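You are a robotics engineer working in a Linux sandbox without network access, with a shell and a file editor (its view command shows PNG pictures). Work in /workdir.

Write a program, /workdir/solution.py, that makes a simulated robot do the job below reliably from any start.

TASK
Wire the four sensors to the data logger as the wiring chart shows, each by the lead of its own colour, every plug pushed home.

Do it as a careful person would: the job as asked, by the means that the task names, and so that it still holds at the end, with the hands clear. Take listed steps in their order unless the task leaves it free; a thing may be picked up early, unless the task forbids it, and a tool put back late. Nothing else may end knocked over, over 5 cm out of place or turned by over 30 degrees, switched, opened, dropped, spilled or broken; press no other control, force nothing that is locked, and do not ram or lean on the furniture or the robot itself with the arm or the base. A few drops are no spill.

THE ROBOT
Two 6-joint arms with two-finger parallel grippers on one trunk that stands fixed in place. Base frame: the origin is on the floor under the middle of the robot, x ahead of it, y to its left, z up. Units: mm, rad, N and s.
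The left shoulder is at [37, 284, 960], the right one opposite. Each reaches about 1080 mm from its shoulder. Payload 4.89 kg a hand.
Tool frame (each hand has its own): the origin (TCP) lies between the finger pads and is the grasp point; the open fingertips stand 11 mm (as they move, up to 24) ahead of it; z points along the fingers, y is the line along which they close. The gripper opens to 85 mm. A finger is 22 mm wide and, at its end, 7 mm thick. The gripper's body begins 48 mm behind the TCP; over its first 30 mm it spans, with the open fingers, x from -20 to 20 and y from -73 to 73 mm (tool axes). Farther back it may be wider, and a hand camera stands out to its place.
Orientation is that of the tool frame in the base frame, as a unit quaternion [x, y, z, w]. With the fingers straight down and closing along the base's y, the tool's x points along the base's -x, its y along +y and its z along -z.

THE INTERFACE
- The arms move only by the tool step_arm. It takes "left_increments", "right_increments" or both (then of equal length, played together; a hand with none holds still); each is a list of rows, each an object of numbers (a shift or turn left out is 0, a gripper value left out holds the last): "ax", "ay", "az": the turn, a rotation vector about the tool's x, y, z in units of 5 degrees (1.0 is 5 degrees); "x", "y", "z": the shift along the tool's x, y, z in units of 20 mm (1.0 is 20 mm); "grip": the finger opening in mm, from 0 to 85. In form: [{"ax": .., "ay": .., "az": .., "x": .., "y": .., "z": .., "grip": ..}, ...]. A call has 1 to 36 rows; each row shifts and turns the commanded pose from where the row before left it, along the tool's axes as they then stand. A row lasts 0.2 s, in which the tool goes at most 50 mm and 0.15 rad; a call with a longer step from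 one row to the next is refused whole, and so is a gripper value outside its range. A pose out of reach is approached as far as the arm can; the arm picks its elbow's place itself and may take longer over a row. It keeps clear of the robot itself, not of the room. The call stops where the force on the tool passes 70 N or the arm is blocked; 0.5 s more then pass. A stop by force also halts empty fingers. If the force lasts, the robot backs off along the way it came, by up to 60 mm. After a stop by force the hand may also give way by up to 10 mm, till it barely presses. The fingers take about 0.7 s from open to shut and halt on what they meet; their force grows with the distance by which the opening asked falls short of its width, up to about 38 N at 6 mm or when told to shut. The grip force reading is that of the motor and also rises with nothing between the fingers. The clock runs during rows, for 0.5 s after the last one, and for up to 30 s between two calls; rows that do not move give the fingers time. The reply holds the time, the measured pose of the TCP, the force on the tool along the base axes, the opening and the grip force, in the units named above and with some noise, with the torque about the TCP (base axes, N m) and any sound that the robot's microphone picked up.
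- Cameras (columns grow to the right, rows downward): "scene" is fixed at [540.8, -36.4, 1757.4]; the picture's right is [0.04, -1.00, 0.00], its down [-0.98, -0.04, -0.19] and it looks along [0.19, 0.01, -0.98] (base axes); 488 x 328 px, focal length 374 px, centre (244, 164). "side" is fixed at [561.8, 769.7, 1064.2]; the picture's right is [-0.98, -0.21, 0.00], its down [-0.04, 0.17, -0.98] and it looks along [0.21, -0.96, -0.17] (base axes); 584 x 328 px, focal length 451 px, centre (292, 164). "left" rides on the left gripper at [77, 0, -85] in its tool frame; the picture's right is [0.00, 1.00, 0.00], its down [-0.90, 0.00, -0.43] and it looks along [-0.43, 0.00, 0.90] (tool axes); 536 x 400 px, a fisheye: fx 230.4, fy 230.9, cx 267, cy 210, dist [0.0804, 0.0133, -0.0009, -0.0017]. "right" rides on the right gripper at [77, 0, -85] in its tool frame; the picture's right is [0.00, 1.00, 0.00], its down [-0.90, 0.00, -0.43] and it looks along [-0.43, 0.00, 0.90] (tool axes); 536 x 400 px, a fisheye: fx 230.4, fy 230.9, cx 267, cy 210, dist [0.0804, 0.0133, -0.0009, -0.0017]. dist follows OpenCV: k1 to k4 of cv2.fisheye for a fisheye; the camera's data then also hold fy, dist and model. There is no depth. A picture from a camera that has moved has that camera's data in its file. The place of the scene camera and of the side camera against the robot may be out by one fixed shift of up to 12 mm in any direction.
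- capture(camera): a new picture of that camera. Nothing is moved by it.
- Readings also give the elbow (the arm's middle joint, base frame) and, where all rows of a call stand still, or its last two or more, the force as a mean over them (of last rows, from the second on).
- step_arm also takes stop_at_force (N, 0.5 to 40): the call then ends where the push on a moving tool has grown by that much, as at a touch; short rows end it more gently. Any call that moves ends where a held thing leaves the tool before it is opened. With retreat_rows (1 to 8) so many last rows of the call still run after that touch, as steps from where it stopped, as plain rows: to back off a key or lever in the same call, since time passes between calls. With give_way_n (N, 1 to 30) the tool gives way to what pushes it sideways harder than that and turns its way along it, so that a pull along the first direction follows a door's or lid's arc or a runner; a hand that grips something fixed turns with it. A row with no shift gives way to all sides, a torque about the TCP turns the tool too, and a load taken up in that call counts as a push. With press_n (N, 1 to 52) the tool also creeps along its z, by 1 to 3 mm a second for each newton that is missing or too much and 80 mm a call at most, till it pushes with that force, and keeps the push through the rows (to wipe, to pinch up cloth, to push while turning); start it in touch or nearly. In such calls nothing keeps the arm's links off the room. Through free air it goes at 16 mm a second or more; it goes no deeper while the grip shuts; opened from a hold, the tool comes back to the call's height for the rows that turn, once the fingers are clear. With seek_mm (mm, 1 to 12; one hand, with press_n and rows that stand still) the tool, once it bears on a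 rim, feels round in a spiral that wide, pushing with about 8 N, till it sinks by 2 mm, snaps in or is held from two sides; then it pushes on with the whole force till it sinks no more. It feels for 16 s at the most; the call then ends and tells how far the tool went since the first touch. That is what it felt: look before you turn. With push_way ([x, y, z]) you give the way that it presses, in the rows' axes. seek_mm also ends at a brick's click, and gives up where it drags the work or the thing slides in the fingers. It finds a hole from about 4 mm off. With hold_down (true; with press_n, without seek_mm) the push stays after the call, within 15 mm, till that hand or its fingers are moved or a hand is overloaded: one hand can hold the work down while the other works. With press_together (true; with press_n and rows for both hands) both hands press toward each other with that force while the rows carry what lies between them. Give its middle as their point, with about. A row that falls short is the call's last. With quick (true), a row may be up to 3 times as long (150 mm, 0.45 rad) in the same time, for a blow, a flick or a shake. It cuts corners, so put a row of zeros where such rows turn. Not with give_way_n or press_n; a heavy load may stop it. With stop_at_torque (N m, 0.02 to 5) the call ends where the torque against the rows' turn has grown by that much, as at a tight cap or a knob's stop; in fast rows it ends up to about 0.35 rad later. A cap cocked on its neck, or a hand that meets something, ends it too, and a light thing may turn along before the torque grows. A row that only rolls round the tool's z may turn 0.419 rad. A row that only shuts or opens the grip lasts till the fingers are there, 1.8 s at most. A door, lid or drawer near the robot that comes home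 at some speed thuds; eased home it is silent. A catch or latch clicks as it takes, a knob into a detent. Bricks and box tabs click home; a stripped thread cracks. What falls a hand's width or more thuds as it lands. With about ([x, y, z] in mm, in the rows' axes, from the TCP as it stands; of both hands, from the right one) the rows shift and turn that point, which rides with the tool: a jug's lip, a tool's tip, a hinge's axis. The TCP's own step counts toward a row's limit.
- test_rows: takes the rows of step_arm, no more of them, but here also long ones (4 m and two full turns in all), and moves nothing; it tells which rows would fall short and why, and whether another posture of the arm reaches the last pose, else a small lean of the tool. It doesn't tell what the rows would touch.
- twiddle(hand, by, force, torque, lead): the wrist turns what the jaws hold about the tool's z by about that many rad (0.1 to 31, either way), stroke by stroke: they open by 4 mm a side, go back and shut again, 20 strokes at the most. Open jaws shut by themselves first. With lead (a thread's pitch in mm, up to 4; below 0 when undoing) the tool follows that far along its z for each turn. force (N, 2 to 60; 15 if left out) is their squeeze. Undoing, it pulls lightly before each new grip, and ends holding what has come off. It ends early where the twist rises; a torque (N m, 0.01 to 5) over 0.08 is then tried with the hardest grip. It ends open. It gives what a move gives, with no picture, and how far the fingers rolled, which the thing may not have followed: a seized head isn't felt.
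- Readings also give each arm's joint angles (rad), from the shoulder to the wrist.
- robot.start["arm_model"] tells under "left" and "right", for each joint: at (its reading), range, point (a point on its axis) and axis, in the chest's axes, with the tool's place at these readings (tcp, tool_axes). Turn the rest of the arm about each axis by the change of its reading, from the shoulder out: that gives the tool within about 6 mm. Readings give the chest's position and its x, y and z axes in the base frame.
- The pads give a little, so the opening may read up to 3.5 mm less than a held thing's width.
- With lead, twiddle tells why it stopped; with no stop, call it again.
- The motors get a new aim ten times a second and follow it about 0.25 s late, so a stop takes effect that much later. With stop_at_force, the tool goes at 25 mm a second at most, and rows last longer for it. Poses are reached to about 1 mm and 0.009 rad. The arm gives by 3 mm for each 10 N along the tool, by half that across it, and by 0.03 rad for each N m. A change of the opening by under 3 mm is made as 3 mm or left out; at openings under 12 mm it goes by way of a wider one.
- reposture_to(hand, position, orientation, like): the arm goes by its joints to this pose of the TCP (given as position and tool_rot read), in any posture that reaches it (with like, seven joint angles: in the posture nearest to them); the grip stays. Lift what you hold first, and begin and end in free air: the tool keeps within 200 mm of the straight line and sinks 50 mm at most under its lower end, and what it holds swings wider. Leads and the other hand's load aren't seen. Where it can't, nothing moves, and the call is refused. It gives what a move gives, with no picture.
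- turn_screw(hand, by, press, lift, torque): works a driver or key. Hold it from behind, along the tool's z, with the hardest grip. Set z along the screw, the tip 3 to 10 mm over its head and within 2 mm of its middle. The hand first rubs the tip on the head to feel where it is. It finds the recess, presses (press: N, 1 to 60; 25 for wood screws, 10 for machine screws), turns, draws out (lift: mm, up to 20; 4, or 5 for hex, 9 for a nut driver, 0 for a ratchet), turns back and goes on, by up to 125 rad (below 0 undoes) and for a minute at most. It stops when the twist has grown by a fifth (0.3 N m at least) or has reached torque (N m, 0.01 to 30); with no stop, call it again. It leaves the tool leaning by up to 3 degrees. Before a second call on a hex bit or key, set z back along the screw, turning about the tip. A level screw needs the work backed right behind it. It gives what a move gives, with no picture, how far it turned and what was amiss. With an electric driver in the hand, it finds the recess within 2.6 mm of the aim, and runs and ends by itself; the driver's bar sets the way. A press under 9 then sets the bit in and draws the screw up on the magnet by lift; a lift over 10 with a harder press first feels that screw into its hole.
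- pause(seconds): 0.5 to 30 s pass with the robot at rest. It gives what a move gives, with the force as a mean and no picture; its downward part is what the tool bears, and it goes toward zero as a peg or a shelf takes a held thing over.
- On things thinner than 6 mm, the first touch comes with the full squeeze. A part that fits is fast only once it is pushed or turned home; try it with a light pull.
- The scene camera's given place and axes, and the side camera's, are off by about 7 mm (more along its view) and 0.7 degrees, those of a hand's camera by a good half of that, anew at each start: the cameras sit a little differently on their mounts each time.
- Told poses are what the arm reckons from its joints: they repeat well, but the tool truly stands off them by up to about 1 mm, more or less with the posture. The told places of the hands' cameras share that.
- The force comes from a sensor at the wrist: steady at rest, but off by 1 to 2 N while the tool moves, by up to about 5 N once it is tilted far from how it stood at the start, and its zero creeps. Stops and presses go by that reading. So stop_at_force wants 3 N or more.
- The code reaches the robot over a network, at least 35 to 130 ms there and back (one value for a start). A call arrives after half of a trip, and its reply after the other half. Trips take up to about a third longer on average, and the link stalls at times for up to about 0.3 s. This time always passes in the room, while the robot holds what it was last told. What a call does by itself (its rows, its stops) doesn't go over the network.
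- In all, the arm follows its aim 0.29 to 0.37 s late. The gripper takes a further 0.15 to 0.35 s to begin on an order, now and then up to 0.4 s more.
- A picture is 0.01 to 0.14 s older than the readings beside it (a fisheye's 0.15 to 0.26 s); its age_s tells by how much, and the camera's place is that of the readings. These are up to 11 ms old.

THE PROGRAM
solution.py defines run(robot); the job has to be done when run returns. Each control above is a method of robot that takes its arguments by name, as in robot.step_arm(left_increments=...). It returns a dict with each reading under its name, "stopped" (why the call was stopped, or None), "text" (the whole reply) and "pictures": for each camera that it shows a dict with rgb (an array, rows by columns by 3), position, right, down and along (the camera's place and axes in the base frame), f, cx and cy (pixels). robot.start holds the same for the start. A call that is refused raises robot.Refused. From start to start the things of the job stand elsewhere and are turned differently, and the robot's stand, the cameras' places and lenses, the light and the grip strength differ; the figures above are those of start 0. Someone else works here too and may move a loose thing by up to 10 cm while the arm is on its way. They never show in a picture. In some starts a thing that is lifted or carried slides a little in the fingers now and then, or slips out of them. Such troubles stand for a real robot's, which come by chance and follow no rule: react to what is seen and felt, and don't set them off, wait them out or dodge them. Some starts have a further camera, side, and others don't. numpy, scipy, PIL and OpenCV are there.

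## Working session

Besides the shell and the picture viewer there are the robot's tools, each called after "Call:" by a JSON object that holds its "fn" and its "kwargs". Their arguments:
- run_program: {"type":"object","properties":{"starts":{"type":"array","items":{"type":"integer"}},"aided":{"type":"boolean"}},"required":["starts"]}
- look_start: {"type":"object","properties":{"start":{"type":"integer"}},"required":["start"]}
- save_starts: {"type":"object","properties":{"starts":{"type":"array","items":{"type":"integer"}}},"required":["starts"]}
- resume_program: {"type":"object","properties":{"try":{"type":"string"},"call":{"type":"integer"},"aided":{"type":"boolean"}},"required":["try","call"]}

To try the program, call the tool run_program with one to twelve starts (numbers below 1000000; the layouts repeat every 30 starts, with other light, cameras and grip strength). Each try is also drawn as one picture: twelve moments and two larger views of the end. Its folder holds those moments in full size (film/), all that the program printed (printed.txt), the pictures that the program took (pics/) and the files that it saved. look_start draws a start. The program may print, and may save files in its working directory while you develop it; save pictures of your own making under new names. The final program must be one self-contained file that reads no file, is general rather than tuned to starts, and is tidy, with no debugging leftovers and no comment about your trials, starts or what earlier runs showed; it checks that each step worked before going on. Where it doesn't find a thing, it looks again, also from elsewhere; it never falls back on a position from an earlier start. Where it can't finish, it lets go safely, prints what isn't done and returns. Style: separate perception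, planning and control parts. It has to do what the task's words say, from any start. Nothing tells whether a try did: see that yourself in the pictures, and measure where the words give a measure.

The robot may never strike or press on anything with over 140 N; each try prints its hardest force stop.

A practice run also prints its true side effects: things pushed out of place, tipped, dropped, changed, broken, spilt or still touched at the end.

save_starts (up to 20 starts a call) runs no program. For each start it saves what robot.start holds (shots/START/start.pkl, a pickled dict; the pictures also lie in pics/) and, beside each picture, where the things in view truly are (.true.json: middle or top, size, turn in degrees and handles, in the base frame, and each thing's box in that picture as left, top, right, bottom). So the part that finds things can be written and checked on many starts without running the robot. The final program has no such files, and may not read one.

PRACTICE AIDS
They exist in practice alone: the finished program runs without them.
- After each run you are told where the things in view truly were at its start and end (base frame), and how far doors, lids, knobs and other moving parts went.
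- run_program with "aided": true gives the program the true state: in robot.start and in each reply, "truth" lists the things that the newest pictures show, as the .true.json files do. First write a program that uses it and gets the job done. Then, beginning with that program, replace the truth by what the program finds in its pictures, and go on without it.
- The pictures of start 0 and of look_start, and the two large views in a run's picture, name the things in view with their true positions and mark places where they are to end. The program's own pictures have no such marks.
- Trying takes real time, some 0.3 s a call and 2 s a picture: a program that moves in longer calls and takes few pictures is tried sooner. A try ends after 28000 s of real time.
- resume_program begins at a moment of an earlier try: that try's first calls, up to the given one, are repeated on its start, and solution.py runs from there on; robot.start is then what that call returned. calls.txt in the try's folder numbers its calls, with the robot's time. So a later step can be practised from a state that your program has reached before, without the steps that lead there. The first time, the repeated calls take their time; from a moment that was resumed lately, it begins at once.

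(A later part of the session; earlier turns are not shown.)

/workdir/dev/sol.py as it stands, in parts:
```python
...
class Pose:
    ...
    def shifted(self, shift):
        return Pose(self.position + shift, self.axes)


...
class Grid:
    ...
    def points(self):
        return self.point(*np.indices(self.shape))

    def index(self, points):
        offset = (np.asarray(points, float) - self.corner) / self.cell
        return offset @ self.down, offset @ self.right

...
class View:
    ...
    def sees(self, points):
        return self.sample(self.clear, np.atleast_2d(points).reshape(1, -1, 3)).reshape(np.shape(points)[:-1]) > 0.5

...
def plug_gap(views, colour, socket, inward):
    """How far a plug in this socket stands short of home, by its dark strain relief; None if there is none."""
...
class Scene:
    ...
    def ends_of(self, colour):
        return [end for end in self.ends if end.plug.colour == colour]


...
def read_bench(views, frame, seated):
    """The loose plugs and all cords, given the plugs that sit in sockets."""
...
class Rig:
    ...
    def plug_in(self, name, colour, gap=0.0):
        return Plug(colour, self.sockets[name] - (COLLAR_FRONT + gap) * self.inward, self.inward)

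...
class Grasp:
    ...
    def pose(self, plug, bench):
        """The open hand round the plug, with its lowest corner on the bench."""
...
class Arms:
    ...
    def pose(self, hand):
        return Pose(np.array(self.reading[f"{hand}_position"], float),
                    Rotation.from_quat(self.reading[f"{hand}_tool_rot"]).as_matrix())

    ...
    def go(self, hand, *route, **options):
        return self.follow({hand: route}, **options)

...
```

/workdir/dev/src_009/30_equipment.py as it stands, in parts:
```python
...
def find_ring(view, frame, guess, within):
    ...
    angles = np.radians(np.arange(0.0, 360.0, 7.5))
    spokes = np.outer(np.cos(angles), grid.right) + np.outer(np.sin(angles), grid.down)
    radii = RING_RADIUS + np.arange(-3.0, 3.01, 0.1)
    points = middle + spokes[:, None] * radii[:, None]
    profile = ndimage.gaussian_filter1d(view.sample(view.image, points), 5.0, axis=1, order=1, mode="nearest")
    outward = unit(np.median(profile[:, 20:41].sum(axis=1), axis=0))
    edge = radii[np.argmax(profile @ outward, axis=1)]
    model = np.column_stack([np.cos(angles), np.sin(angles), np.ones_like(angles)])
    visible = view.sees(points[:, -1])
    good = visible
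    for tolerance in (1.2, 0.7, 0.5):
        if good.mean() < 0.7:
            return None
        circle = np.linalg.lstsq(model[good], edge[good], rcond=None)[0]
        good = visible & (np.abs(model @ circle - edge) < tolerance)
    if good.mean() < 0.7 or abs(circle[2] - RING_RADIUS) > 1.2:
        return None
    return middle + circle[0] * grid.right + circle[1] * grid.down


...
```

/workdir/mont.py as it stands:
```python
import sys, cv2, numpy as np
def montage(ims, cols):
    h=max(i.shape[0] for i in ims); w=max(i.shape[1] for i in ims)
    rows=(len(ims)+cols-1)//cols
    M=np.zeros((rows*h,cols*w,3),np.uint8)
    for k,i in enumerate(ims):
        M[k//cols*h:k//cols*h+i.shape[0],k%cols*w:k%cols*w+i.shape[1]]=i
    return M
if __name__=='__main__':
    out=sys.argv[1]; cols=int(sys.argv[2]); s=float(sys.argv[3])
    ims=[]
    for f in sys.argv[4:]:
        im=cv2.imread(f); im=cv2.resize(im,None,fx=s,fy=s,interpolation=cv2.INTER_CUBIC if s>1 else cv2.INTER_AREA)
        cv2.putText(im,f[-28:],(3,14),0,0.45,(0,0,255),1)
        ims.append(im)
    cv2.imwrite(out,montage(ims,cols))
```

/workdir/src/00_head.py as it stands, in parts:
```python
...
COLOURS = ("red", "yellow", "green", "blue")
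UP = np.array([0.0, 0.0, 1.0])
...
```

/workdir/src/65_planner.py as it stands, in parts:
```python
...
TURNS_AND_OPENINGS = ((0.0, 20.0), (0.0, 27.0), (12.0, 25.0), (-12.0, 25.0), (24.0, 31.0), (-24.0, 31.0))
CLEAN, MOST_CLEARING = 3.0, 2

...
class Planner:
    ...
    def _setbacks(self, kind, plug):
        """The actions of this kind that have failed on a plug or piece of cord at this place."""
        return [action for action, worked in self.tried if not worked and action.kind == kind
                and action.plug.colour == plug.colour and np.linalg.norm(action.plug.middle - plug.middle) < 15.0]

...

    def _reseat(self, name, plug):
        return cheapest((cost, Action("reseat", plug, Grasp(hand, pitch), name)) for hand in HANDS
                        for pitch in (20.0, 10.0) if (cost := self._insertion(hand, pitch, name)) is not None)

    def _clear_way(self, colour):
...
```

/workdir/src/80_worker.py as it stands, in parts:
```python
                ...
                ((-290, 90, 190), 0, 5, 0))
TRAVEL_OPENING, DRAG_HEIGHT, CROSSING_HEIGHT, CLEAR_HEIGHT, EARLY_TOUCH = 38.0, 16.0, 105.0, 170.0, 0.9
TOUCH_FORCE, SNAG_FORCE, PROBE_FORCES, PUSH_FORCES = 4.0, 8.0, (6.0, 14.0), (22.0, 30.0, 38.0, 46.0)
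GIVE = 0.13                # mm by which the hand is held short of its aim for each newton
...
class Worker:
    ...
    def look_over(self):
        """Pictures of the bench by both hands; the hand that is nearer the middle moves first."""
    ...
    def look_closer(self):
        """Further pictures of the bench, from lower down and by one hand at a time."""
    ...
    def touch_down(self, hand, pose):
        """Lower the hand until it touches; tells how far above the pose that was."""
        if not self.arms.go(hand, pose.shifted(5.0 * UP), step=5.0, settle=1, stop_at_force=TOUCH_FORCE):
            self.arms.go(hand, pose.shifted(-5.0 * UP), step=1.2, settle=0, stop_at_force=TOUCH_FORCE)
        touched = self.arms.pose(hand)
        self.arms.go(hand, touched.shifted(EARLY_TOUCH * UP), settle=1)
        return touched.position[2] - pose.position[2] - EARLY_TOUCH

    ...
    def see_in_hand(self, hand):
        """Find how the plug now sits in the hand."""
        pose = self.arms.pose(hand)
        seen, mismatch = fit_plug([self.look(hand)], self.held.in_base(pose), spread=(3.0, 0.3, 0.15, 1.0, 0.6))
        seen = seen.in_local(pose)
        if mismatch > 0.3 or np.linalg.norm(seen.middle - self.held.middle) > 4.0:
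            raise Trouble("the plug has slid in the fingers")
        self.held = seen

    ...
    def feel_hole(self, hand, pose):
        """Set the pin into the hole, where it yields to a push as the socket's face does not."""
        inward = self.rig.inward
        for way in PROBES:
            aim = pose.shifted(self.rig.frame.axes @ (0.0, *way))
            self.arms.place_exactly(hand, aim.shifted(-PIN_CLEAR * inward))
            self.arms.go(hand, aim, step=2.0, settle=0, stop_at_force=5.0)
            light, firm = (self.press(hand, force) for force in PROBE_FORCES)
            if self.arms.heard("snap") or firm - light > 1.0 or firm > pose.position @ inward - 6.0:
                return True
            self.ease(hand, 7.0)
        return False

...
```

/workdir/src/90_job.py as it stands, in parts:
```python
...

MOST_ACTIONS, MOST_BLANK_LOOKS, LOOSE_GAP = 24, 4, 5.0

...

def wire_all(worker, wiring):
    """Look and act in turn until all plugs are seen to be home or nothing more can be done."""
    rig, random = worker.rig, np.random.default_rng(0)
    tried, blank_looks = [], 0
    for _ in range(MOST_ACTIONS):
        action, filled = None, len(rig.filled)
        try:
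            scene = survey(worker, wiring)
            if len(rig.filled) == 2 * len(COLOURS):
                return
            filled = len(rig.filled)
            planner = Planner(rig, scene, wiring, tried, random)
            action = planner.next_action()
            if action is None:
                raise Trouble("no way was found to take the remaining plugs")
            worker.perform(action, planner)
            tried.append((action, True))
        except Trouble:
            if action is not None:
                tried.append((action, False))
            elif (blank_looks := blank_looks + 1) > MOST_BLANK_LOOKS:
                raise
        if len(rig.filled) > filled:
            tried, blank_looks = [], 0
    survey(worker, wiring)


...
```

```bash
cd /workdir; cat src/45_leads.py src/47_cords.py src/50_space.py
```

```text
# =============================================================================
# Perception: plugs
# =============================================================================

@dataclass(frozen=True)
class Plug:
    colour: str
    middle: np.ndarray
    axis: np.ndarray

    def at(self, along):
        return self.middle + np.multiply.outer(along, self.axis)

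    def in_base(self, pose):
        return Plug(self.colour, pose.to_base(self.middle), pose.axes @ self.axis)

    def in_local(self, pose):
        return Plug(self.colour, pose.to_local(self.middle), self.axis @ pose.axes)


def plug_patterns(headings):
    """Weights on cells of 1 mm that answer to a plug's colour and to its dark strain relief."""
    down, right = np.mgrid[-38:39, -38:39]
    for heading in np.radians(headings):
        along = -down * np.cos(heading) - right * np.sin(heading)
        aside = np.abs(down * np.sin(heading) - right * np.cos(heading))

        def zone(first, last, inner, outer):
            cells = (along >= first) & (along <= last) & (aside >= inner) & (aside <= outer)
            return cells / cells.sum()

        colour = (zone(BODY_REAR + 2, BODY_FRONT - 2, 0, 5.5) - 0.7 * zone(BODY_REAR, BODY_FRONT, 9.5, 13)
                  - 0.4 * zone(BODY_FRONT + 5, PIN_TIP + 4, 0, 7) - 0.4 * zone(PLUG_REAR, BODY_REAR - 5, 0, 7)
                  + 0.3 * zone(-37, PLUG_REAR - 3, 0, 2))
        yield colour, 0.6 * zone(PLUG_REAR + 1, BODY_REAR - 3, 0, 2.5)


def plug_candidates(view, frame, region, colours):
    """The plugs that seem to lie on the bench within a grid, as (score, plug)."""
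    points = region.points() + PLUG_RADIUS * UP
    near = np.linalg.norm((points - view.camera.position)[..., :2], axis=2) < 300.0
    usable = view.sample(view.clear, points) * near * (frame.to_local(points)[..., 0] < 0)
    dark = usable * np.clip(1.6 - 2.6 * view.sample(view.image, points).max(axis=2), 0, 1).astype(np.float32)
    headings = np.arange(0.0, 360.0, 7.5)
    patterns = np.array(list(plug_patterns(headings)), np.float32)
    found = []
    for colour in colours:
        tint = (usable * np.clip(view.sample(view.tints[colour], points) / 0.55, 0, 1)).astype(np.float32)
        bulk = cv2.blur(tint, (9, 9))
        bulk[(bulk < 0.78) | (cv2.blur(tint, (41, 41)) > 0.6)] = 0
        layers = np.pad(np.stack([tint, dark * (1 - tint)]), ((0, 0), (60, 60), (60, 60)))
        labels, _ = ndimage.label(bulk)
        for rows, columns in ndimage.find_objects(labels):
            if max(rows.stop - rows.start, columns.stop - columns.start) > 90:
                continue
            patch = layers[:, rows.start + 18:rows.stop + 102, columns.start + 18:columns.stop + 102]
            scores = np.array([sum(cv2.matchTemplate(layer, weights, cv2.TM_CCORR)
                                   for layer, weights in zip(patch, pattern)) for pattern in patterns])
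            while scores.max() > 0.85:
                turn, row, column = np.unravel_index(np.argmax(scores), scores.shape)
                middle = region.point(rows.start + row - 4, columns.start + column - 4) + PLUG_RADIUS * UP
                found.append((scores.max(), Plug(colour, middle, frame.axes @ level(headings[turn]))))
                scores[:, max(row - 12, 0):row + 13, max(column - 12, 0):column + 13] = 0
    return found


def plug_rims(plug, part):
    """Points on the rims of a part of a plug; the part lists each rim's place along the axis and its radius."""
    aside = unit(np.cross(UP, plug.axis))
    angles = np.linspace(0, 2 * np.pi, 20, endpoint=False)
    ring = np.outer(np.cos(angles), aside) + np.outer(np.sin(angles), np.cross(plug.axis, aside))
    return np.vstack([plug.at(along) + radius * ring for along, radius in part])


def depth_inside(view, plug, part, pixels):
    """How many pixels inside the outline of a part of the plug each pixel lies."""
    rims = view.project(plug_rims(plug, part))
    outline = rims[cv2.convexHull(rims.astype(np.float32), returnPoints=False)[:, 0]]
    edges = np.roll(outline, -1, axis=0) - outline
    inward = edges[:, ::-1] * (-1, 1) / (np.linalg.norm(edges, axis=1, keepdims=True) + 1e-9)
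    return (pixels @ inward.T - (outline * inward).sum(axis=1)).min(axis=1)


def body_cover(view, plug, pixels):
    """The share of each pixel that would show the colour of the plug's body or of the start of its cord."""
    depth = depth_inside(view, plug, BODY, pixels)
    lens = (view.camera.position - plug.middle) @ plug.axis
    if lens < BODY_REAR:
        depth = np.maximum(np.minimum(depth, -depth_inside(view, plug, RELIEF, pixels)),
                           depth_inside(view, plug, CORD_START, pixels))
    elif lens > BODY_FRONT:
        depth = np.minimum(depth, -depth_inside(view, plug, COLLAR, pixels))
    return 0.5 + 0.5 * np.tanh(depth / 1.0)


def body_evidence(view, plug, margin):
    """The pixels in and around the plug's body that nothing hides, and how much of its colour they show."""
    corners = view.project(plug.middle + box_corners(*[(-22, 22)] * 3))
    low = np.maximum(corners.min(axis=0), 0).astype(int)
    high = np.minimum(corners.max(axis=0), view.clear.shape[::-1]).astype(int)
    pixels = np.mgrid[low[0]:max(low[0], high[0]), low[1]:max(low[1], high[1])].reshape(2, -1).T
    scale = view.focal[0] / np.linalg.norm(plug.middle - view.camera.position)
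    depth = depth_inside(view, plug, BODY, pixels) / scale
    at = tuple(pixels.T[::-1])
    foreign = np.max([view.tints[colour][at] for colour in COLOURS if colour != plug.colour], axis=0) > 0.3
    keep = (depth > -margin) & (view.clear[at] > 0) & ~foreign & (view.backdrop[plug.colour][at] == 0)
    tint, core = view.tints[plug.colour][at], depth > 2.0
    if not core.any() or keep[core].mean() < 0.4 or np.percentile(tint[core & keep], 70) < 0.3:
        return None
    return pixels[keep], np.clip(tint[keep] / np.percentile(tint[core & keep], 70) * 1.4 - 0.2, 0, 1)


def fit_plug(views, guess, spread=(8.0, 8.0, 2.0, 20.0, 6.0)):
    """The plug whose body best matches the views, and the share of the body that fails to match.

    `spread` tells how far the guess may be off along, aside and up (mm) and in heading and tilt.
    """
    aside = unit(np.cross(UP, guess.axis))
    axes = np.array([guess.axis, aside, np.cross(guess.axis, aside)])

    def moved(values):
        change = values * spread
        return Plug(guess.colour, guess.middle + change[:3] @ axes, unit([1.0, *np.radians(change[3:])] @ axes))

    values = np.zeros(5)
    for margin in (6.0, 3.0):
        evidence = [(view, found) for view in views if (found := body_evidence(view, moved(values), margin))]
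        if not evidence:
            return guess, 1.0

        def misfits(trial):
            plug = moved(trial)
            return np.concatenate([body_cover(view, plug, pixels) - seen for view, (pixels, seen) in evidence]
                                  + [trial])

        values = optimize.least_squares(misfits, values, ftol=1e-3, xtol=1e-3, max_nfev=20).x
    plug = moved(values)
    covers = [(body_cover(view, plug, pixels) > 0.5, seen > 0.5) for view, (pixels, seen) in evidence]
    return plug, max((cover != seen).sum() / max(cover.sum(), 1) for cover, seen in covers)


def find_plug_again(view, plug):
    """A plug as a close view shows it; None if it is no longer about where it lay."""
    seen, mismatch = fit_plug([view], plug, spread=(5.0, 5.0, 0.1, 12.0, 0.3))
    return seen if mismatch < 0.35 and np.linalg.norm(seen.middle - plug.middle) < 7.0 else None


def find_plugs(views, frame, region, colours=COLOURS):
    """The plugs that lie on the bench within a grid, the surest first."""
    candidates = [found for view in views for found in plug_candidates(view, frame, region, colours)]
    plugs = []

    def known(plug):
        return any(np.linalg.norm(plug.at(-2.0) - other.at(-2.0)) < 11.0 for other in plugs)

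    for _, guess in sorted(candidates, key=lambda found: -found[0]):
        if not known(guess):
            near = sorted((view for view in views if view.sees(guess.middle)),
                          key=lambda view: np.linalg.norm(view.camera.position - guess.middle))
            plug, mismatch = fit_plug(near[:3], guess)
            if mismatch < 0.42 and not known(plug) and frame.to_local(plug.middle)[0] < 2.0 - PLUG_RADIUS:
                plugs.append(plug)
    return plugs


def plug_gap(views, colour, socket, inward):
    """How far a plug in this socket stands short of home, by its dark strain relief; None if there is none."""
    gaps = np.arange(-4.0, 12.0, 0.5)
    home = Plug(colour, socket - COLLAR_FRONT * inward, inward)
    scores = []
    for view in views:
        if np.linalg.norm(home.middle - view.camera.position) > 320 or not view.sees(home.at([-40.0, 0.0])).all():
            continue
        around = view.project(home.at(-18.0) + box_corners(*[(-22, 22)] * 3))
        low, high = np.maximum(around.min(axis=0), 0).astype(int), around.max(axis=0).astype(int)
        pixels = np.mgrid[low[0]:min(high[0], view.clear.shape[1]), low[1]:min(high[1], view.clear.shape[0])]
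        pixels = pixels.reshape(2, -1).T
        tint = np.clip(view.tints[colour][tuple(pixels.T[::-1])] / 0.55, 0, 1)
        dark = np.clip(1.6 - 2.6 * view.image[tuple(pixels.T[::-1])].max(axis=1), 0, 1) * (1 - tint)
        row = []
        for gap in gaps:
            plug = replace(home, middle=home.at(-gap))
            body = body_cover(view, plug, pixels)
            relief = np.minimum(depth_inside(view, plug, RELIEF, pixels), -depth_inside(view, plug, CORD_START, pixels))
            relief = 0.5 + 0.5 * np.tanh(relief / 0.8)
            row.append(np.average(tint, weights=body) * np.average(dark, weights=relief))
        scores.append(row)
    if not scores:
        return np.nan
    score = np.mean(scores, axis=0)
    return gaps[np.argmax(score)] if score.max() > 0.2 else None


# =============================================================================
# Perception: cords and the bench as a whole
# =============================================================================

COURSE_STEP, HANGING = 6.0, 10.0


@dataclass(frozen=True, eq=False)
class LooseEnd:
    """A plug on the bench, the course of its cord, and for each step of that whether another lead lies over it."""
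    plug: Plug
    course: np.ndarray
    crossed: np.ndarray

    def cover(self, step=0):
        """1 if another lead lies over this step of the course, falling to 0 if the next does so 150 mm on."""
        steps = np.flatnonzero(self.crossed[step:])
        return max(0.0, 1.0 - steps[0] * COURSE_STEP / 150.0) if len(steps) else 0.0


@dataclass(frozen=True)
class Scene:
    """The loose ends, the points of each colour's cord, the bench's edge and the plugs that are not quite home."""
    ends: list
    cords: dict
    edge: float
    unseated: dict = None

    def ends_of(self, colour):
        return [end for end in self.ends if end.plug.colour == colour]


def outline_mask(view, shapes, grow):
    """1 on the pixels that show these convex shapes, each given by its points."""
    mask = np.zeros(view.clear.shape, np.uint8)
    for points in shapes:
        cv2.fillConvexPoly(mask, cv2.convexHull(np.rint(view.project(points)).astype(np.int32)), 1)
    return cv2.dilate(mask, disc(2 * grow + 1))


def plug_body(plug):
    return plug_rims(plug, ((BODY_REAR - 1.0, PLUG_RADIUS + 1.0), (COLLAR_FRONT, PLUG_RADIUS + 1.0)))


def find_cords(views, region, plugs):
    """For each colour, the points on and over the bench where its cord is.

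    A point counts where two views show colour that nothing else explains and no view shows bare bench.
    """
    shown, bare = [], []
    for view in views:
        tinted = np.dstack([view.tints[colour] > 0.28 for colour in COLOURS]).astype(np.uint8)
        known = np.dstack([outline_mask(view, [plug_body(plug) for plug in plugs if plug.colour == colour], 2)
                           | view.backdrop[colour] for colour in COLOURS])
        on_light = cv2.blur(view.image.min(axis=2), (15, 15)) > 0.38
        hidden = np.maximum(outline_mask(view, map(plug_body, plugs), 0), view.clear == 0)
        shown.append((tinted * (1 - known) * (view.clear * on_light)[..., None]).astype(np.float32))
        bare.append(((1 - cv2.dilate(tinted, disc(3))) * (1 - hidden)[..., None]).astype(np.float32))

    cords = {colour: [] for colour in COLOURS}
    for height in np.arange(CORD_RADIUS, SOCKET_HEIGHT + 10.0, 3.0):
        points = region.points() + height * UP
        votes, vetoes, watchers = 0, 0, 0
        for view, colours, blank in zip(views, shown, bare):
            near = (np.linalg.norm(points - view.camera.position, axis=2) < 420.0)[..., None]
            votes += near & (view.sample(colours, points) > 0.5)
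            vetoes += near & (view.sample(blank, points) > 0.7)
            watchers += near & (view.sample(view.clear, points) > 0.5)[..., None]
        lying = height == CORD_RADIUS
        found = (vetoes == 0) & (votes >= (np.clip(watchers, 1, 2) if lying else 2))
        for k, colour in enumerate(COLOURS):
            cords[colour].append(points[found[..., k]])
            for view, colours in zip(views, shown if lying else []):
                pixels = np.clip(np.rint(view.project(cords[colour][0])).astype(int), 0, np.array(view.clear.shape[::-1]) - 1)
                explained = np.zeros(view.clear.shape, np.uint8)
                explained[pixels[:, 1], pixels[:, 0]] = 1
                colours[..., k] *= 1 - cv2.dilate(explained, disc(7))
    return {colour: np.vstack(points) for colour, points in cords.items()}


def trace_cord(points, start, direction):
    """The course of a cord through its points, from a place on it and in a direction."""
    course = [start]
    while len(course) * COURSE_STEP < CORD_LENGTH and len(points):
        offsets = (points - course[-1]) * (1.0, 1.0, 0.6)
        distances = np.linalg.norm(offsets, axis=1) + 1e-9
        ahead = offsets @ direction / distances
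        cones = ((distances > 4.0) & (distances < reach) & (ahead > cone)
                 for reach, cone in ((12.0, 0.6), (26.0, 0.85), (16.0, 0.0)))
        near = next((cone for cone in cones if cone.sum() >= 2), None)
        if near is None:
            break
        aim = np.average(points[near], axis=0, weights=np.exp(3.0 * ahead[near]))
        direction = unit((aim - course[-1]) * (1.0, 1.0, 0.6))
        course.append(course[-1] + COURSE_STEP * unit(aim - course[-1]))
        points = points[np.linalg.norm(points - course[-2], axis=1) > 4.0]
    return np.array(course)


def overhead_view(views, point):
    """Of the views that show a point, the one that looks down on it most steeply; None if none shows it."""
    return max((view for view in views if view.sees(point)), default=None,
               key=lambda view: unit(view.camera.position - point)[2])


def find_crossings(views, colour, course, cords):
    """For each step of a course, whether another cord hangs over it or hides it by lying across it."""
    others = np.vstack([points for other, points in cords.items() if other != colour])
    crossed = np.zeros(len(course), bool)
    for k, (point, onward) in enumerate(zip(course, np.diff(course, axis=0))):
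        above = others[np.linalg.norm((others - point)[:, :2], axis=1) < 4.5, 2] - point[2]
        view = overhead_view(views, point) if len(above) else None
        if (above > HANGING).sum() >= 3:
            crossed[k] = True
        elif view is not None:
            patch = Grid.around(point, unit(onward), unit(np.cross(UP, onward)), COURSE_STEP + 1, 8.0, 0.5).points()
            own = view.sample(view.tints[colour], patch).max(axis=1)
            foreign = np.max([view.sample(view.tints[c], patch).max(axis=1) for c in COLOURS if c != colour], axis=0)
            crossed[k] = ((own < 0.2) & (foreign > 0.4)).any()
    return crossed


def find_cord_piece(view, piece):
    """A short piece of lying cord, given as a plug, shifted sideways to where the view shows it; None if it doesn't."""
    patch = Grid.around(piece.middle, piece.axis, unit(np.cross(UP, piece.axis)), 12.0, 24.0, 0.5)
    profile = view.sample(view.tints[piece.colour] * view.clear, patch.points()).mean(axis=0)
    profile = ndimage.gaussian_filter1d(profile, 2.0)
    column = np.argmax(profile * (1.0 - 0.5 * np.linspace(-1, 1, len(profile)) ** 2))
    return replace(piece, middle=patch.point(patch.shape[0] // 2, column)) if profile[column] > 0.3 else None


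def find_bench_edge(views, frame):
    """The place of the bench's front edge in the bench frame: where its light top ends."""
    strip = Grid.around(frame.to_base([-250.0, 0.0, 0.0]), -frame.axes[:, 0], frame.axes[:, 1], 300, 400, 2.0)
    points = strip.points()
    seen = sum(view.sample(view.clear, points).sum(axis=1) for view in views)
    light = sum((view.sample(view.clear, points) * (view.sample(view.image, points).min(axis=2) > 0.55)).sum(axis=1)
                for view in views)
    on_bench = (light > 0.3 * seen) & (seen > 20)
    return frame.to_local(strip.point(np.argmin(np.append(on_bench, False)), 0))[0]


def settled(plug, frame):
    """The plug laid flat on the bench, unless it clearly rests on something."""
    height = frame.to_local(plug.middle)[2] - PLUG_RADIUS
    if height > 2.0:
        return plug
    return Plug(plug.colour, plug.middle - height * UP, level(heading_of(plug.axis)))


def read_bench(views, frame, seated):
    """The loose plugs and all cords, given the plugs that sit in sockets."""
    edge = find_bench_edge(views, frame)

    def region(cell, margin):
        middle = frame.to_base([edge / 2, 0.0, 0.0])
        return Grid.around(middle, -frame.axes[:, 0], -frame.axes[:, 1], 2 * margin - edge, 2 * (WORK_ASIDE + margin), cell)

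    plugs = [settled(plug, frame) for plug in find_plugs(views, frame, region(1.0, 30.0))
             if frame.to_local(plug.middle)[0] > edge]
    cords = find_cords(views, region(2.0, -2.0), plugs + seated)
    ends = []
    for plug in plugs:
        onward = trace_cord(cords[plug.colour], plug.at(PLUG_REAR) - 3.0 * UP, -plug.axis)
        course = np.vstack([plug.at(np.arange(PLUG_REAR + COURSE_STEP, BODY_FRONT, COURSE_STEP)[::-1]), onward])
        ends.append(LooseEnd(plug, course, find_crossings(views, plug.colour, course, cords)))
    return Scene(ends, cords, edge)


# =============================================================================
# Planning: reach and room
# =============================================================================

SHOULDER_AXIS = np.array([60.0, 420.0, 960.0])
ARM_SPAN, WRIST_ASIDE, WRIST_LINK, HAND_LENGTH = 805.0, 134.0, 100.0, 242.0
MOST_TWIST, MOST_HEADING = 165.0, 135.0


def spare_reach(hand, pose):
    """By how many mm the arm could stretch beyond this pose; negative if it can't take it."""
    wrist = pose.to_base([0.0, 0.0, -HAND_LENGTH]) - SHOULDER_AXIS * (1.0, SIDE[hand], 1.0)
    azimuth = heading_of(wrist) + SIDE[hand] * np.degrees(np.arcsin(WRIST_ASIDE / np.hypot(*wrist[:2])))
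    sideways = level(azimuth + 90.0)
    link = unit(np.cross(pose.axes[:, 2], sideways))
    if -link @ pose.axes[:, 0] < np.cos(np.radians(MOST_TWIST)):
        return -1.0
    return ARM_SPAN - np.linalg.norm(wrist + SIDE[hand] * WRIST_ASIDE * sideways - WRIST_LINK * link)


@lru_cache(maxsize=None)
def hand_points(opening):
    """Points along the edges of the hand, in the tool frame."""
    points = []
    for part in finger_parts(opening) + PALM + CAMERA_AND_WRIST:
        spacing = 5.0 if part[:, 2].max() > -60 else 14.0
        faces = part[spatial.ConvexHull(part).simplices]
        for start, end in zip(faces.reshape(-1, 3), np.roll(faces, 1, axis=1).reshape(-1, 3)):
            points.append(np.linspace(start, end, int(np.linalg.norm(end - start) / spacing) + 2))
    return np.unique(np.round(np.vstack(points), 1), axis=0)


@dataclass
class Rig:
    """The equipment: its frame on the bench, its sockets and those of them that hold a plug."""
    frame: Pose
    sockets: dict
    filled: dict

    @property
    def inward(self):
        return self.frame.axes[:, 0]

    def plug_in(self, name, colour, gap=0.0):
        return Plug(colour, self.sockets[name] - (COLLAR_FRONT + gap) * self.inward, self.inward)

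    def sensor_box(self, colour):
        place = self.frame.to_local(self.sockets[colour])[1]
        return np.array([0.0, place - 31.0, 0.0]), np.array([65.0, place + 31.0, 76.0])

    def boxes(self):
        """The logger, the chart behind it, the sensors with what stands on them, and the things to either side."""
        sensors = [self.sensor_box(colour) for colour in COLOURS]
        towers = [(low + (12.0, 5.0, 0.0), high + (0.0, -5.0, 130.0)) for low, high in sensors]
        return [((0, -108, 0), (90, 108, 110)), ((110, -600, 0), (500, 600, 280)), *sensors, *towers,
                ((-250, WORK_ASIDE, 0), (110, 900, 90)), ((-250, -900, 0), (110, -WORK_ASIDE, 90))]

    def room(self, pose, opening, but=None):
        """The least distance of the hand from the equipment and from the plugs in it, but for one socket's."""
        points = pose.to_base(hand_points(round(opening)))
        local = self.frame.to_local(points)
        near = (local[:, 0] > -70.0) | (np.abs(local[:, 1]) > WORK_ASIDE - 30.0)
        distances = [np.array([30.0]), local[hand_points(round(opening))[:, 2] < -40.0, 2] - 14.0]
        distances += [box_distance(local[near], *box) for box in self.boxes()]
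        distances += [segment_distance(points[near], *self.plug_in(name, colour).at([PLUG_REAR + 5, BODY_FRONT]))
                      - PLUG_RADIUS for name, colour in self.filled.items() if name != but]
        return np.concatenate(distances).min()


def poses_between(start, goal, step):
    """Poses along a straight line, turned through heading, pitch and roll so that the wrist never winds up."""
    first, last = tool_angles(start.axes), tool_angles(goal.axes)
    count = int(max(1, np.ceil(np.linalg.norm(goal.position - start.position) / step),
                    np.ceil(np.abs(last - first).sum() / min(7.5, step / 2.5 + 1.0))))
    return [Pose(start.position + share * (goal.position - start.position), tool_axes(*(first + share * (last - first))))
            for share in np.arange(1, count + 1) / count]


def plan_route(rig, hand, start, goal, opening, height):
    """Waypoints that cross at `height` over the bench and clear of the equipment: the best of a few ways."""
    def drawn_back(pose, distance):
        depth, _, above = rig.frame.to_local(pose.position)
        return pose.shifted(min(0.0, -distance - depth) * rig.inward + max(0.0, height - above) * UP)

    def margin(route):
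        poses = [pose for a, b in zip([start] + route, route) for pose in poses_between(a, b, 25.0)]
        return min(min(rig.room(pose, opening) - room_wanted, spare_reach(hand, pose) + 5.0) for pose in poses)

    room_wanted = min(12.0, rig.room(start, opening) - 1.0, rig.room(goal, opening) - 1.0)
    routes = []
    for distance in (0.0, 60.0, 100.0, 150.0, 200.0):
        routes.append([drawn_back(start, distance), drawn_back(goal, distance), goal])
        if margin(routes[-1]) >= 0.0:
            return routes[-1]
    return max(routes, key=margin)


def lens_pose(frame, lens, heading, pitch, roll=0.0):
    """The pose of a hand whose camera is at a place in the bench frame."""
    axes = frame.axes @ tool_axes(heading, pitch, roll)
    return Pose(frame.to_base(lens) - axes @ LENS_PLACE, axes)
```

```bash
cd /workdir; cat dev/log.py dev/util.py dev/brief.py build.py; nproc; ls runs | tail -20
```

```text
# ---- development logging (not part of the final program)
import pickle, time, inspect, sys
np.set_printoptions(precision=1,suppress=True,linewidth=200)
_N=[0]; _A=[None]; _LOG=open('log.txt','w')
def log(*a):
    print(f"[{_A[0].reading['t']:6.1f} v{_N[0]}]" if _A[0] else '',*a,file=_LOG,flush=True)
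def _look(self,hand):
    _A[0]=self
    reply=self.robot.capture(camera=hand)
    pic=dict(reply["pictures"][hand]); rgb=pic.pop('rgb')
    _N[0]+=1
    tag=[f.function for f in inspect.stack()[1:5] if not f.function.startswith('<') and f.function!='look'][0]
    pickle.dump(dict(pic=pic,png=cv2.imencode('.png',rgb)[1],hand=hand,pos=self.pose(hand).position,axes=self.pose(hand).axes,opening=self.opening(hand),mount=self.mounts[hand],truth=reply.get('truth'),t=self.reading['t']),open(f'v{_N[0]:03d}_{hand[0]}_{tag}.pkl','wb'))
    self.truth=reply.get('truth')
    for l in reply['text'].splitlines():
        if l.startswith('heard'): log('   capture',l)
    return View(reply["pictures"][hand], self.pose(hand), self.opening(hand), self.mounts[hand])
Arms.look=_look
_step=Arms.step; _C=[0]
def _step2(self,rows,**o):
    _A[0]=self; r=_step(self,rows,**o); _C[0]+=1
    extra=[l for l in self.reading['text'].splitlines() if not l.startswith(('left_','right_','chest','t:','left joints','right joints','stops so far'))]
    who=[f.function for f in inspect.stack()[1:9] if f.function not in('follow','go','_step2','w','carry','<genexpr>')][:2]
    if (r or extra or 'press_n' in o) and not (who[0]=='touch_down' and 'heard' not in str(extra)):
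        h=list(rows)[0]
        log('    step',who,{k:v for k,v in o.items() if k!='push_way'},self.pose(h).position,tool_angles(self.pose(h).axes),'F',self.reading[h+'_ft_force'],'o',self.opening(h),' / '.join(e[:70] for e in extra))
    return r
Arms.step=_step2
def _pl(p): return f"{p.colour[0]}{_RIG[0].frame.to_local(p.middle)} h{heading_of(p.axis):.0f}"+(f" t{np.degrees(np.arcsin(p.axis[2])):.0f}" if abs(p.axis[2])>0.01 else '')
_RIG=[None]
def wrapf(owner,name,before=None,after=None):
    get=(lambda: owner[name]) if isinstance(owner,dict) else (lambda: getattr(owner,name))
    f=get()
    def w(*a,**k):
        if before: before(*a,**k)
        t=time.process_time()
        try: r=f(*a,**k)
        except Trouble as e:
            if name=='perform': log('  TROUBLE',e)
            raise
        if after: after(r,time.process_time()-t,*a,**k)
        return r
    if isinstance(owner,dict): owner[name]=w
    else: setattr(owner,name,w)
G=globals()
def _rig(r,t,arms,*a):
    _RIG[0]=r; pickle.dump((r.frame.position,r.frame.axes,r.sockets,arms.mounts),open('cal.pk','wb')); log('rig',r.frame.position,round(heading_of(r.inward),2))
wrapf(G,'measure_sockets',after=_rig)
wrapf(G,'read_wiring',after=lambda r,t,*a: log('wiring',r))
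def _sv(r,t,w,*a,**k):
    log(f'scene ({t:.0f}s) calls {_C[0]+_N[0]}',' '.join(_pl(e.plug)+(' X%s'%np.where(e.crossed)[0][:1] if e.crossed.any() else '') for e in r.ends),'filled',list(w.rig.filled),list(r.unseated or '') or '')
    pickle.dump(dict(plugs=[(e.plug.colour,e.plug.middle,e.plug.axis,e.course,e.crossed) for e in r.ends],cords=r.cords,filled=dict(w.rig.filled),edge=r.edge),open(f's{_N[0]:03d}.pk','wb'))
wrapf(G,'survey',after=_sv)
_GAPS=[]
wrapf(G,'plug_gap',after=lambda r,t,v,c,s,i: (r is None or not abs(r)<=2.0 if any(_RIG[0].sockets[n] is s for n in _RIG[0].filled) else r is not None) and log('  gap',c,_RIG[0].frame.to_local(s)[1].round(),r))
wrapf(Worker,'perform',before=lambda s,a,p: log('ACTION',a.kind,_pl(a.plug),tuple(vars(a.grasp).values()),_pl(a.target) if isinstance(a.target,Plug) else a.target,'aloft '+_pl(a.aloft) if a.aloft else ''))
wrapf(Planner,'next_action',after=lambda r,t,*a: t>8 and log(f'  planned {t:.0f}s'))
wrapf(Worker,'close_in',after=lambda r,t,s,h,a,f: log('  close_in shift',r[0].middle-a.plug.middle,f'raised {r[1]:.1f}'))
for _n in ('pick_plug','pick_cord'): wrapf(Worker,_n,after=lambda r,t,s,h,*a,**k: log('  picked',s.arms.opening(h),s.held.middle,'p%.0f'%np.degrees(np.arctan2(s.held.axis[2],-s.held.axis[0]))))
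def _fit(r,t,views,g,**k):
    who=inspect.stack()[2].function
    if who=='see_in_hand':
        T=views[0].tool; tr=[T.to_local(x['centre']) for x in (_A[0].truth or []) if x['name']==g.colour+' plug']
        log('  in hand',g.in_local(T).middle,'->',r[0].in_local(T).middle,f'mis {r[1]:.2f}','truth',min(tr,key=np.linalg.norm) if tr else None)
    elif who=='find_plug_again' and r[1]>0.2: log(f'  hover mis {r[1]:.2f}')
wrapf(G,'fit_plug',after=_fit)
wrapf(Worker,'feel_hole',before=lambda s,h,p: log('  push to',p.position,tool_angles(p.axes)))
wrapf(G,'find_ring',after=lambda r,t,v,f,g,w: _RIG[0] and log('  ring',None if r is None else r-g))
import sys,pickle,glob,os,json,time
sys.path.insert(0,'/workdir'); sys.path.insert(0,'/workdir/dev')
from sol import *
from mont import montage
np.set_printoptions(precision=2,suppress=True,linewidth=200)
def oldview(f,hand,mount=np.zeros(6)):
    d=pickle.load(open(f,'rb')); s=d['state']
    return View(d['pic'],Pose(np.array(s[hand+'_position']),Rotation.from_quat(s[hand+'_tool_rot']).as_matrix()),s[hand+'_opening'],mount)
def u8(im): return np.ascontiguousarray(np.clip(im*220,0,255).astype(np.uint8)[...,::-1])
def big(im,s): return cv2.resize(im,None,fx=s,fy=s,interpolation=cv2.INTER_CUBIC)
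def tintimg(t):
    C=dict(red=(1,0,0),yellow=(1,1,0),green=(0,1,0),blue=(0.2,0.4,1))
    return sum(t[c][...,None]*np.array(C[c]) for c in C)
def getview(f,mount=None):
    d=pickle.load(open(f,'rb')); pic=dict(d['pic']); pic['rgb']=cv2.imdecode(d['png'],1)
    v=View(pic,Pose(d['pos'],d['axes']),d['opening'],d['mount'] if mount is None else mount); v.hand=d['hand']; v.truth=d['truth']; v.rgb=pic['rgb']; v.name=os.path.basename(f)[:-4]; v.t=d['t']
    return v
def views(run,pat='',**k): return [getview(f,**k) for f in sorted(glob.glob(f'{run}/v[0-9]*{pat}*.pkl'))]
def calrun(r):
    p,a,sockets,mounts=pickle.load(open(r+'/cal.pk','rb'))
    fr=Pose(p,a); c=np.mean([sockets[k] for k in range(1,7)],axis=0); fr=Pose(np.array([c[0],c[1],c[2]-45.0]),a)
    vs=[getview(f,mounts['left' if '_l_' in f else 'right']) for f in sorted(glob.glob(f'{r}/v[0-9]*.pkl'))]
    rig=Rig(fr,sockets,{})
    for v in vs:
        for c in COLOURS: v.backdrop[c]=outline_mask(v,[fr.to_base(box_corners(*zip(*rig.sensor_box(c))))],1)
    return vs,fr,sockets,mounts
def truthplugs(*vs):
    out={}
    for v in vs:
        for t in v.truth or []:
            if 'plug' in t['name']: out[(t['name'].split()[0],tuple(t['centre']))]=t
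    return [(k[0],np.array(k[1]),t) for k,t in out.items()]
def drawplug(v,p,im,s=1,col=(255,0,255)):
    for part in (BODY,RELIEF,COLLAR,((15,3),(25,3))):
        q=v.project(plug_rims(p,part))
        h=cv2.convexHull(((q+0.5)*s-0.5).astype(np.float32))
        cv2.polylines(im,[np.int32(h*16)],True,col,1,cv2.LINE_AA,4)
def plugcrop(v,p,s=4,half=40):
    im=big(u8(v.image),s); drawplug(v,p,im,s); c=(v.project(p.middle)*s).astype(int); h=half*s
    im=cv2.copyMakeBorder(im,h,h,h,h,0); c=np.clip(c,0,np.array(im.shape[1::-1])-2*h)
    return im[c[1]:c[1]+2*h,c[0]:c[0]+2*h]
BGR=dict(red=(0,0,255),yellow=(0,220,255),green=(0,200,0),blue=(255,120,0))
def topmap(fr,view,plugs,cords,s=1.3,W=760):
    g=Grid.around(fr.to_base([-120,0,4]),-fr.axes[:,0],-fr.axes[:,1],300,W,1/s)
    P=g.points()
    if isinstance(view,list):
        d=np.array([np.linalg.norm(P-v.camera.position,axis=2)+1e4*(v.sample(v.clear,P)<0.9) for v in view]).argmin(axis=0)
        im=u8(np.choose(d[...,None],[v.sample(v.image,P) for v in view]))
    else: im=u8(view.sample(view.image,P))
    im2=np.full_like(im,60)
    if cords:
        allp=[(p,c) for c,pts in cords.items() for p in pts]; allp.sort(key=lambda x:x[0][2])
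        for p,c in allp:
            r,k=g.index(p); h=(p[2]-fr.position[2])/50
            cv2.circle(im2,(int(k),int(r)),1,tuple(int(x*(1-h)+255*h) for x in BGR[c]),-1)
    for p in plugs:
        for I in (im,im2):
            a,b=[tuple(int(x) for x in g.index(p.at(t))[::-1]) for t in (-25,25)]
            cv2.arrowedLine(I,a,b,(255,0,255),1,tipLength=0.2)
    return im,im2

Scene.plugs=property(lambda s:[e.plug for e in s.ends])
WIRING=dict(red=4,yellow=1,green=3,blue=6)
class Run:
    def __init__(self,r):
        self.r=r if os.path.isdir(r) else sorted(glob.glob(f'/workdir/runs/*{r}'))[-1]
        p,a,self.so,self.mo=pickle.load(open(self.r+'/cal.pk','rb')); self.fr=Pose(p,a); self.rig=Rig(self.fr,self.so,{})
    def v(self,n):
        f=glob.glob(f'{self.r}/v{n:03d}_*')[0]; v=getview(f,self.mo['left' if '_l_' in os.path.basename(f) else 'right'])
        for c in COLOURS: v.backdrop[c]=outline_mask(v,[self.fr.to_base(box_corners(*zip(*self.rig.sensor_box(c))))],1)
        return v
    def scenes(self): return [int(os.path.basename(f)[1:4]) for f in sorted(glob.glob(self.r+'/s[0-9]*.pk'))]
    def scene(self,n):
        d=pickle.load(open(f'{self.r}/s{n:03d}.pk','rb'))
        ends=[LooseEnd(Plug(*p[:3]),*(p[3:] or (None,None))) for p in d['plugs']]; sc=Scene(ends,d['cords'],d.get('edge',-240.),{})
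        return sc,Rig(self.fr,self.so,d['filled'])
    def rescene(self,n):
        sc,rig=self.scene(n); vs=self.views(n); 
        sc=replace(read_bench(vs,self.fr,[rig.plug_in(k,c) for k,c in rig.filled.items()]),unseated={})
        return sc,rig
    def traces(self,n,sc,s=0.8):
        a,b=topmap(self.fr,self.views(n)[:2],sc.plugs,sc.cords,s,660)
        g=Grid.around(self.fr.to_base([-120,0,4]),-self.fr.axes[:,0],-self.fr.axes[:,1],300,660,1/s)
        for e in sc.ends:
            P=np.stack(g.index(e.course)[::-1],1); cv2.polylines(b,[np.int32(P)],False,(0,0,0),1)
            for q in P[e.crossed]: cv2.circle(a,tuple(np.int32(q)),4,(0,0,0),1)
        cv2.putText(a,f'{self.r[-4:]} v{n}',(3,12),0,0.45,(255,255,255),1); return a,b
    def views(self,n): return [self.v(k) for k in range(n-(11 if glob.glob(f'{self.r}/v{n:03d}_*closer*') else 3),n+1)]
    def top(self,n,s=0.8,both=False):
        sc,rig=self.scene(n); a,b=topmap(self.fr,self.views(n)[:2],sc.plugs,sc.cords if both else None,s,660)
        cv2.putText(a,f'{self.r[-4:]} v{n}',(3,12),0,0.45,(255,255,255),1); return [a,b] if both else [a]
import sys,re,glob
full='-a' in sys.argv
for name in [a for a in sys.argv[1:] if a!='-a']:
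  for r in sorted(glob.glob(f'/workdir/runs/*{name}')):
    out=[]
    for l in open(r+'/log.txt'):
        l=re.sub(r' +',' ',l.rstrip()); m=re.match(r'\[ ?([\d.]+) (v\d+)\] ?(.*)',l)
        if not m: continue
        t,v,s=m.groups(); s=s.strip()
        add=lambda x: out.__setitem__(-1,out[-1]+' §'+x) if out else out.append('§'+x)
        if s.startswith('ACTION'):
            s=re.sub(r'\.0\b','',s[7:]).replace("'",'').replace(', ',',').replace('left','L').replace('right','R').replace('[ ','[').replace(' ]',']'); s=re.sub(r'(\d)\.\d?',r'\1',s)
            out.append(f'{v} '+re.sub(r' 467\].*',']',s).replace(',-3)',')').replace(' 7]',']'))
            if not s.startswith('wire'): add('')
            probes=0
        elif s.startswith('TROUBLE'): add('!! '+s[8:70])
        elif s.startswith('step') and "'feel_hole'" in s and 'stop_at' in s and "'press'" not in s:
            probes+=1
            if probes>1: add('probe')
        elif s.startswith('step') and 'stopped' in s: add('{stop %s%s}'%(re.search(r"\['(\w+)'",s).group(1),' HARD' if 'passed its' in s else '' if 'changed by' in s else ' '+s[s.index('hand):')+7:] if 'hand):' in s else s[-60:]))
        elif s.startswith('gap') and (s.endswith(('None','nan')) or abs(float(s.split()[-1]))>3.5): add('<'+s+'>')
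        elif s.startswith('hover mis') and float(s.split()[-1])>0.3: add(s)
        elif s.startswith('ring None'): add(s)
        elif s.startswith('planned'): add(s)
        elif s.startswith('in hand') and float(s.split('mis ')[1].split()[0])>0.22: add('in hand mis '+s.split('mis ')[1].split()[0])
        elif s.startswith('close_in') and float(s.split()[-1])>1.2: add('raised '+s.split()[-1])
        elif s.startswith('scene') and glob.glob(f'{r}/v{int(v[1:]):03d}_*closer*'): add('closer')
        if 'heard' in s and not s.endswith('heard: snap'): add('HEARD '+s[s.index('heard')+6:][:25])
    print('==',r[14:],len(out),'actions',t,'s')
    for o in out:
        if full or '§' in o: print(' ',o.replace('§',''))
import glob,sys
src=''.join(open(f).read() for f in sorted(glob.glob('/workdir/src/*.py')))
open('/workdir/dev/sol.py','w').write(src)
if len(sys.argv)>1:
    extra=''.join(open(f).read() for f in sys.argv[1:] if f!='-')
    open('/workdir/solution.py','w').write(src+extra)
2
007_start136
007_start138
007_start146
007_start147
008_start120
008_start132
008_start147
009_start120
009_start121
009_start122
009_start123
009_start124
009_start125
010_start124
011_start151
011_start152
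011_start154
011_start155
011_start162
011_start166
```

```bash
cd /workdir; python3 - <<'E'
import re
def sub(f,a,b,n=1):
    s=open(f).read(); assert s.count(a)>=1,(f,a); open(f,'w').write(s.replace(a,b))
sub('src/30_equipment.py','view.sees(points[:, -1])','view.sees(points[:, len(radii) // 2])')
sub('src/30_equipment.py','good.mean() < 0.7','good.mean() < 0.6')
sub('src/80_worker.py','np.linalg.norm(seen.middle - self.held.middle) > 4.0','np.linalg.norm(seen.middle - self.held.middle) > 8.0')
sub('src/80_worker.py','''        self.arms.go(hand, touched.shifted(EARLY_TOUCH * UP), settle=1)
        return touched.position[2] - pose.position[2] - EARLY_TOUCH''','''        self.arms.go(hand, touched.shifted(TOUCH_RELIEF * UP), settle=1)
        return touched.position[2] - pose.position[2] - EARLY_TOUCH''')
sub('src/80_worker.py','''TRAVEL_OPENING, DRAG_HEIGHT, CROSSING_HEIGHT, CLEAR_HEIGHT, EARLY_TOUCH = 38.0, 16.0, 105.0, 170.0, 0.9
''','''TRAVEL_OPENING, DRAG_HEIGHT, CROSSING_HEIGHT, CLEAR_HEIGHT = 38.0, 16.0, 105.0, 170.0
EARLY_TOUCH, TOUCH_RELIEF = 0.5, 0.9
''')
sub('src/80_worker.py','pose.position @ inward - 6.0','pose.position @ inward - 7.0')
sub('src/65_planner.py','''    def _reseat(self, name, plug):
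        return''','''    def _reseat(self, name, plug):
        if len(self._setbacks("reseat", plug)) >= MOST_RESEATING:
            return None
        return''')
sub('src/65_planner.py','CLEAN, MOST_CLEARING = 3.0, 2','CLEAN, MOST_CLEARING, MOST_RESEATING = 3.0, 2, 2')
s=open('src/90_job.py').read()
a=s.index('MOST_ACTIONS, MOST'); b=s.index('def wire_all')
s=s[:a]+'''MOST_ACTIONS, MOST_BLANK_LOOKS, LOOSE_GAP = 30, 4, 5.0


def account(rig, wiring, views):
    """The scene in these views, the filled sockets whose plugs are still home, and whether all plugs are found."""
    def gap(name, colour):
        return plug_gap(views, colour, rig.sockets[name], rig.inward)

    home = {name: colour for name, colour in rig.filled.items()
            if (short := gap(name, colour)) is not None and not short > LOOSE_GAP}
    scene = read_bench(views, rig.frame, [rig.plug_in(name, colour) for name, colour in home.items()])
    missing = {colour: 2 - len(scene.ends_of(colour)) - list(home.values()).count(colour) for colour in COLOURS}
    unseated = {name: rig.plug_in(name, colour, short) for colour in COLOURS for name in (wiring[colour], colour)
                if missing[colour] > 0 and name not in home
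                and (short := gap(name, colour)) is not None and np.isfinite(short)}
    return replace(scene, unseated=unseated), home, not any(missing.values())


def survey(worker, wiring):
    """Look over the bench, more closely if a plug is not where it should be; update which sockets are filled."""
    rig = worker.rig
    views = worker.look_over()
    scene, home, complete = account(rig, wiring, views)
    if not complete or home != rig.filled:
        scene, home, _ = account(rig, wiring, views + worker.look_closer())
    rig.filled = home
    return scene


'''+s[b:]
open('src/90_job.py','w').write(s)
E
python3 build.py dev/log.py; python3 dev/pushes.py sum '011_*'
```

```text
011_start151 raised -0.7 prior [ 0.5  0.  -0.6] est [ 2.1 -0.  -0.5] sd [1.1 0.6 0.5] ring [-0.3 -0.1] first -6.0 adv 1.8(min 1.0) last 2.2 N max 30 Fyz [1.8 3.5] [1.6 1. ]
011_start152 raised -0.7 prior [ 0.3  0.8 -0.8] est [ 2.1  0.8 -0.8] sd [0.6 0.2 0.6] ring [ 0.4 -0.5] first -4.2 adv 1.5(min 0.7) last 1.8 N max 30 Fyz [-1.3  2.7] [2.3 1.2]
011_start154 raised -0.7 prior [ 1.2 -0.4 -0.1] est [ 2.5  0.4 -0.2] sd [1.1 0.4 1. ] ring [0.1 0.1] first -4.2 adv 1.5(min 0.9) last 2.0 N max 30 Fyz [-2.5  1.8] [4.1 1. ]
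011_start155 raised -0.3 prior [-0.1  0.3 -0.2] est [ 1.   0.6 -0.2] sd [1.1 0.8 0.7] ring [0.9 0.1] first -7.3 adv 2.2(min 0.7) last 1.0 N max 30 Fyz [-1.7  2.5] [2.  1.1]
011_start162 raised -0.5 prior [ 0.1  0.  -0.3] est [ 1.3  0.5 -0.3] sd [0.4 0.3 0.3] ring [-0.2  0.1] first -5.3 adv 1.4(min 0.8) last 1.2 N max 30 Fyz [-1.4  2.5] [1.4 0.9]
011_start166 raised -0.7 prior [ 0.5 -0.1 -0.4] est [ 2.5 -0.1 -0.3] sd [1.  0.6 0.4] ring [-0.6  0. ] first -5.7 adv 1.8(min 0.4) last 1.5 N max 30 Fyz [1.1 2.7] [2.  1.3]
```

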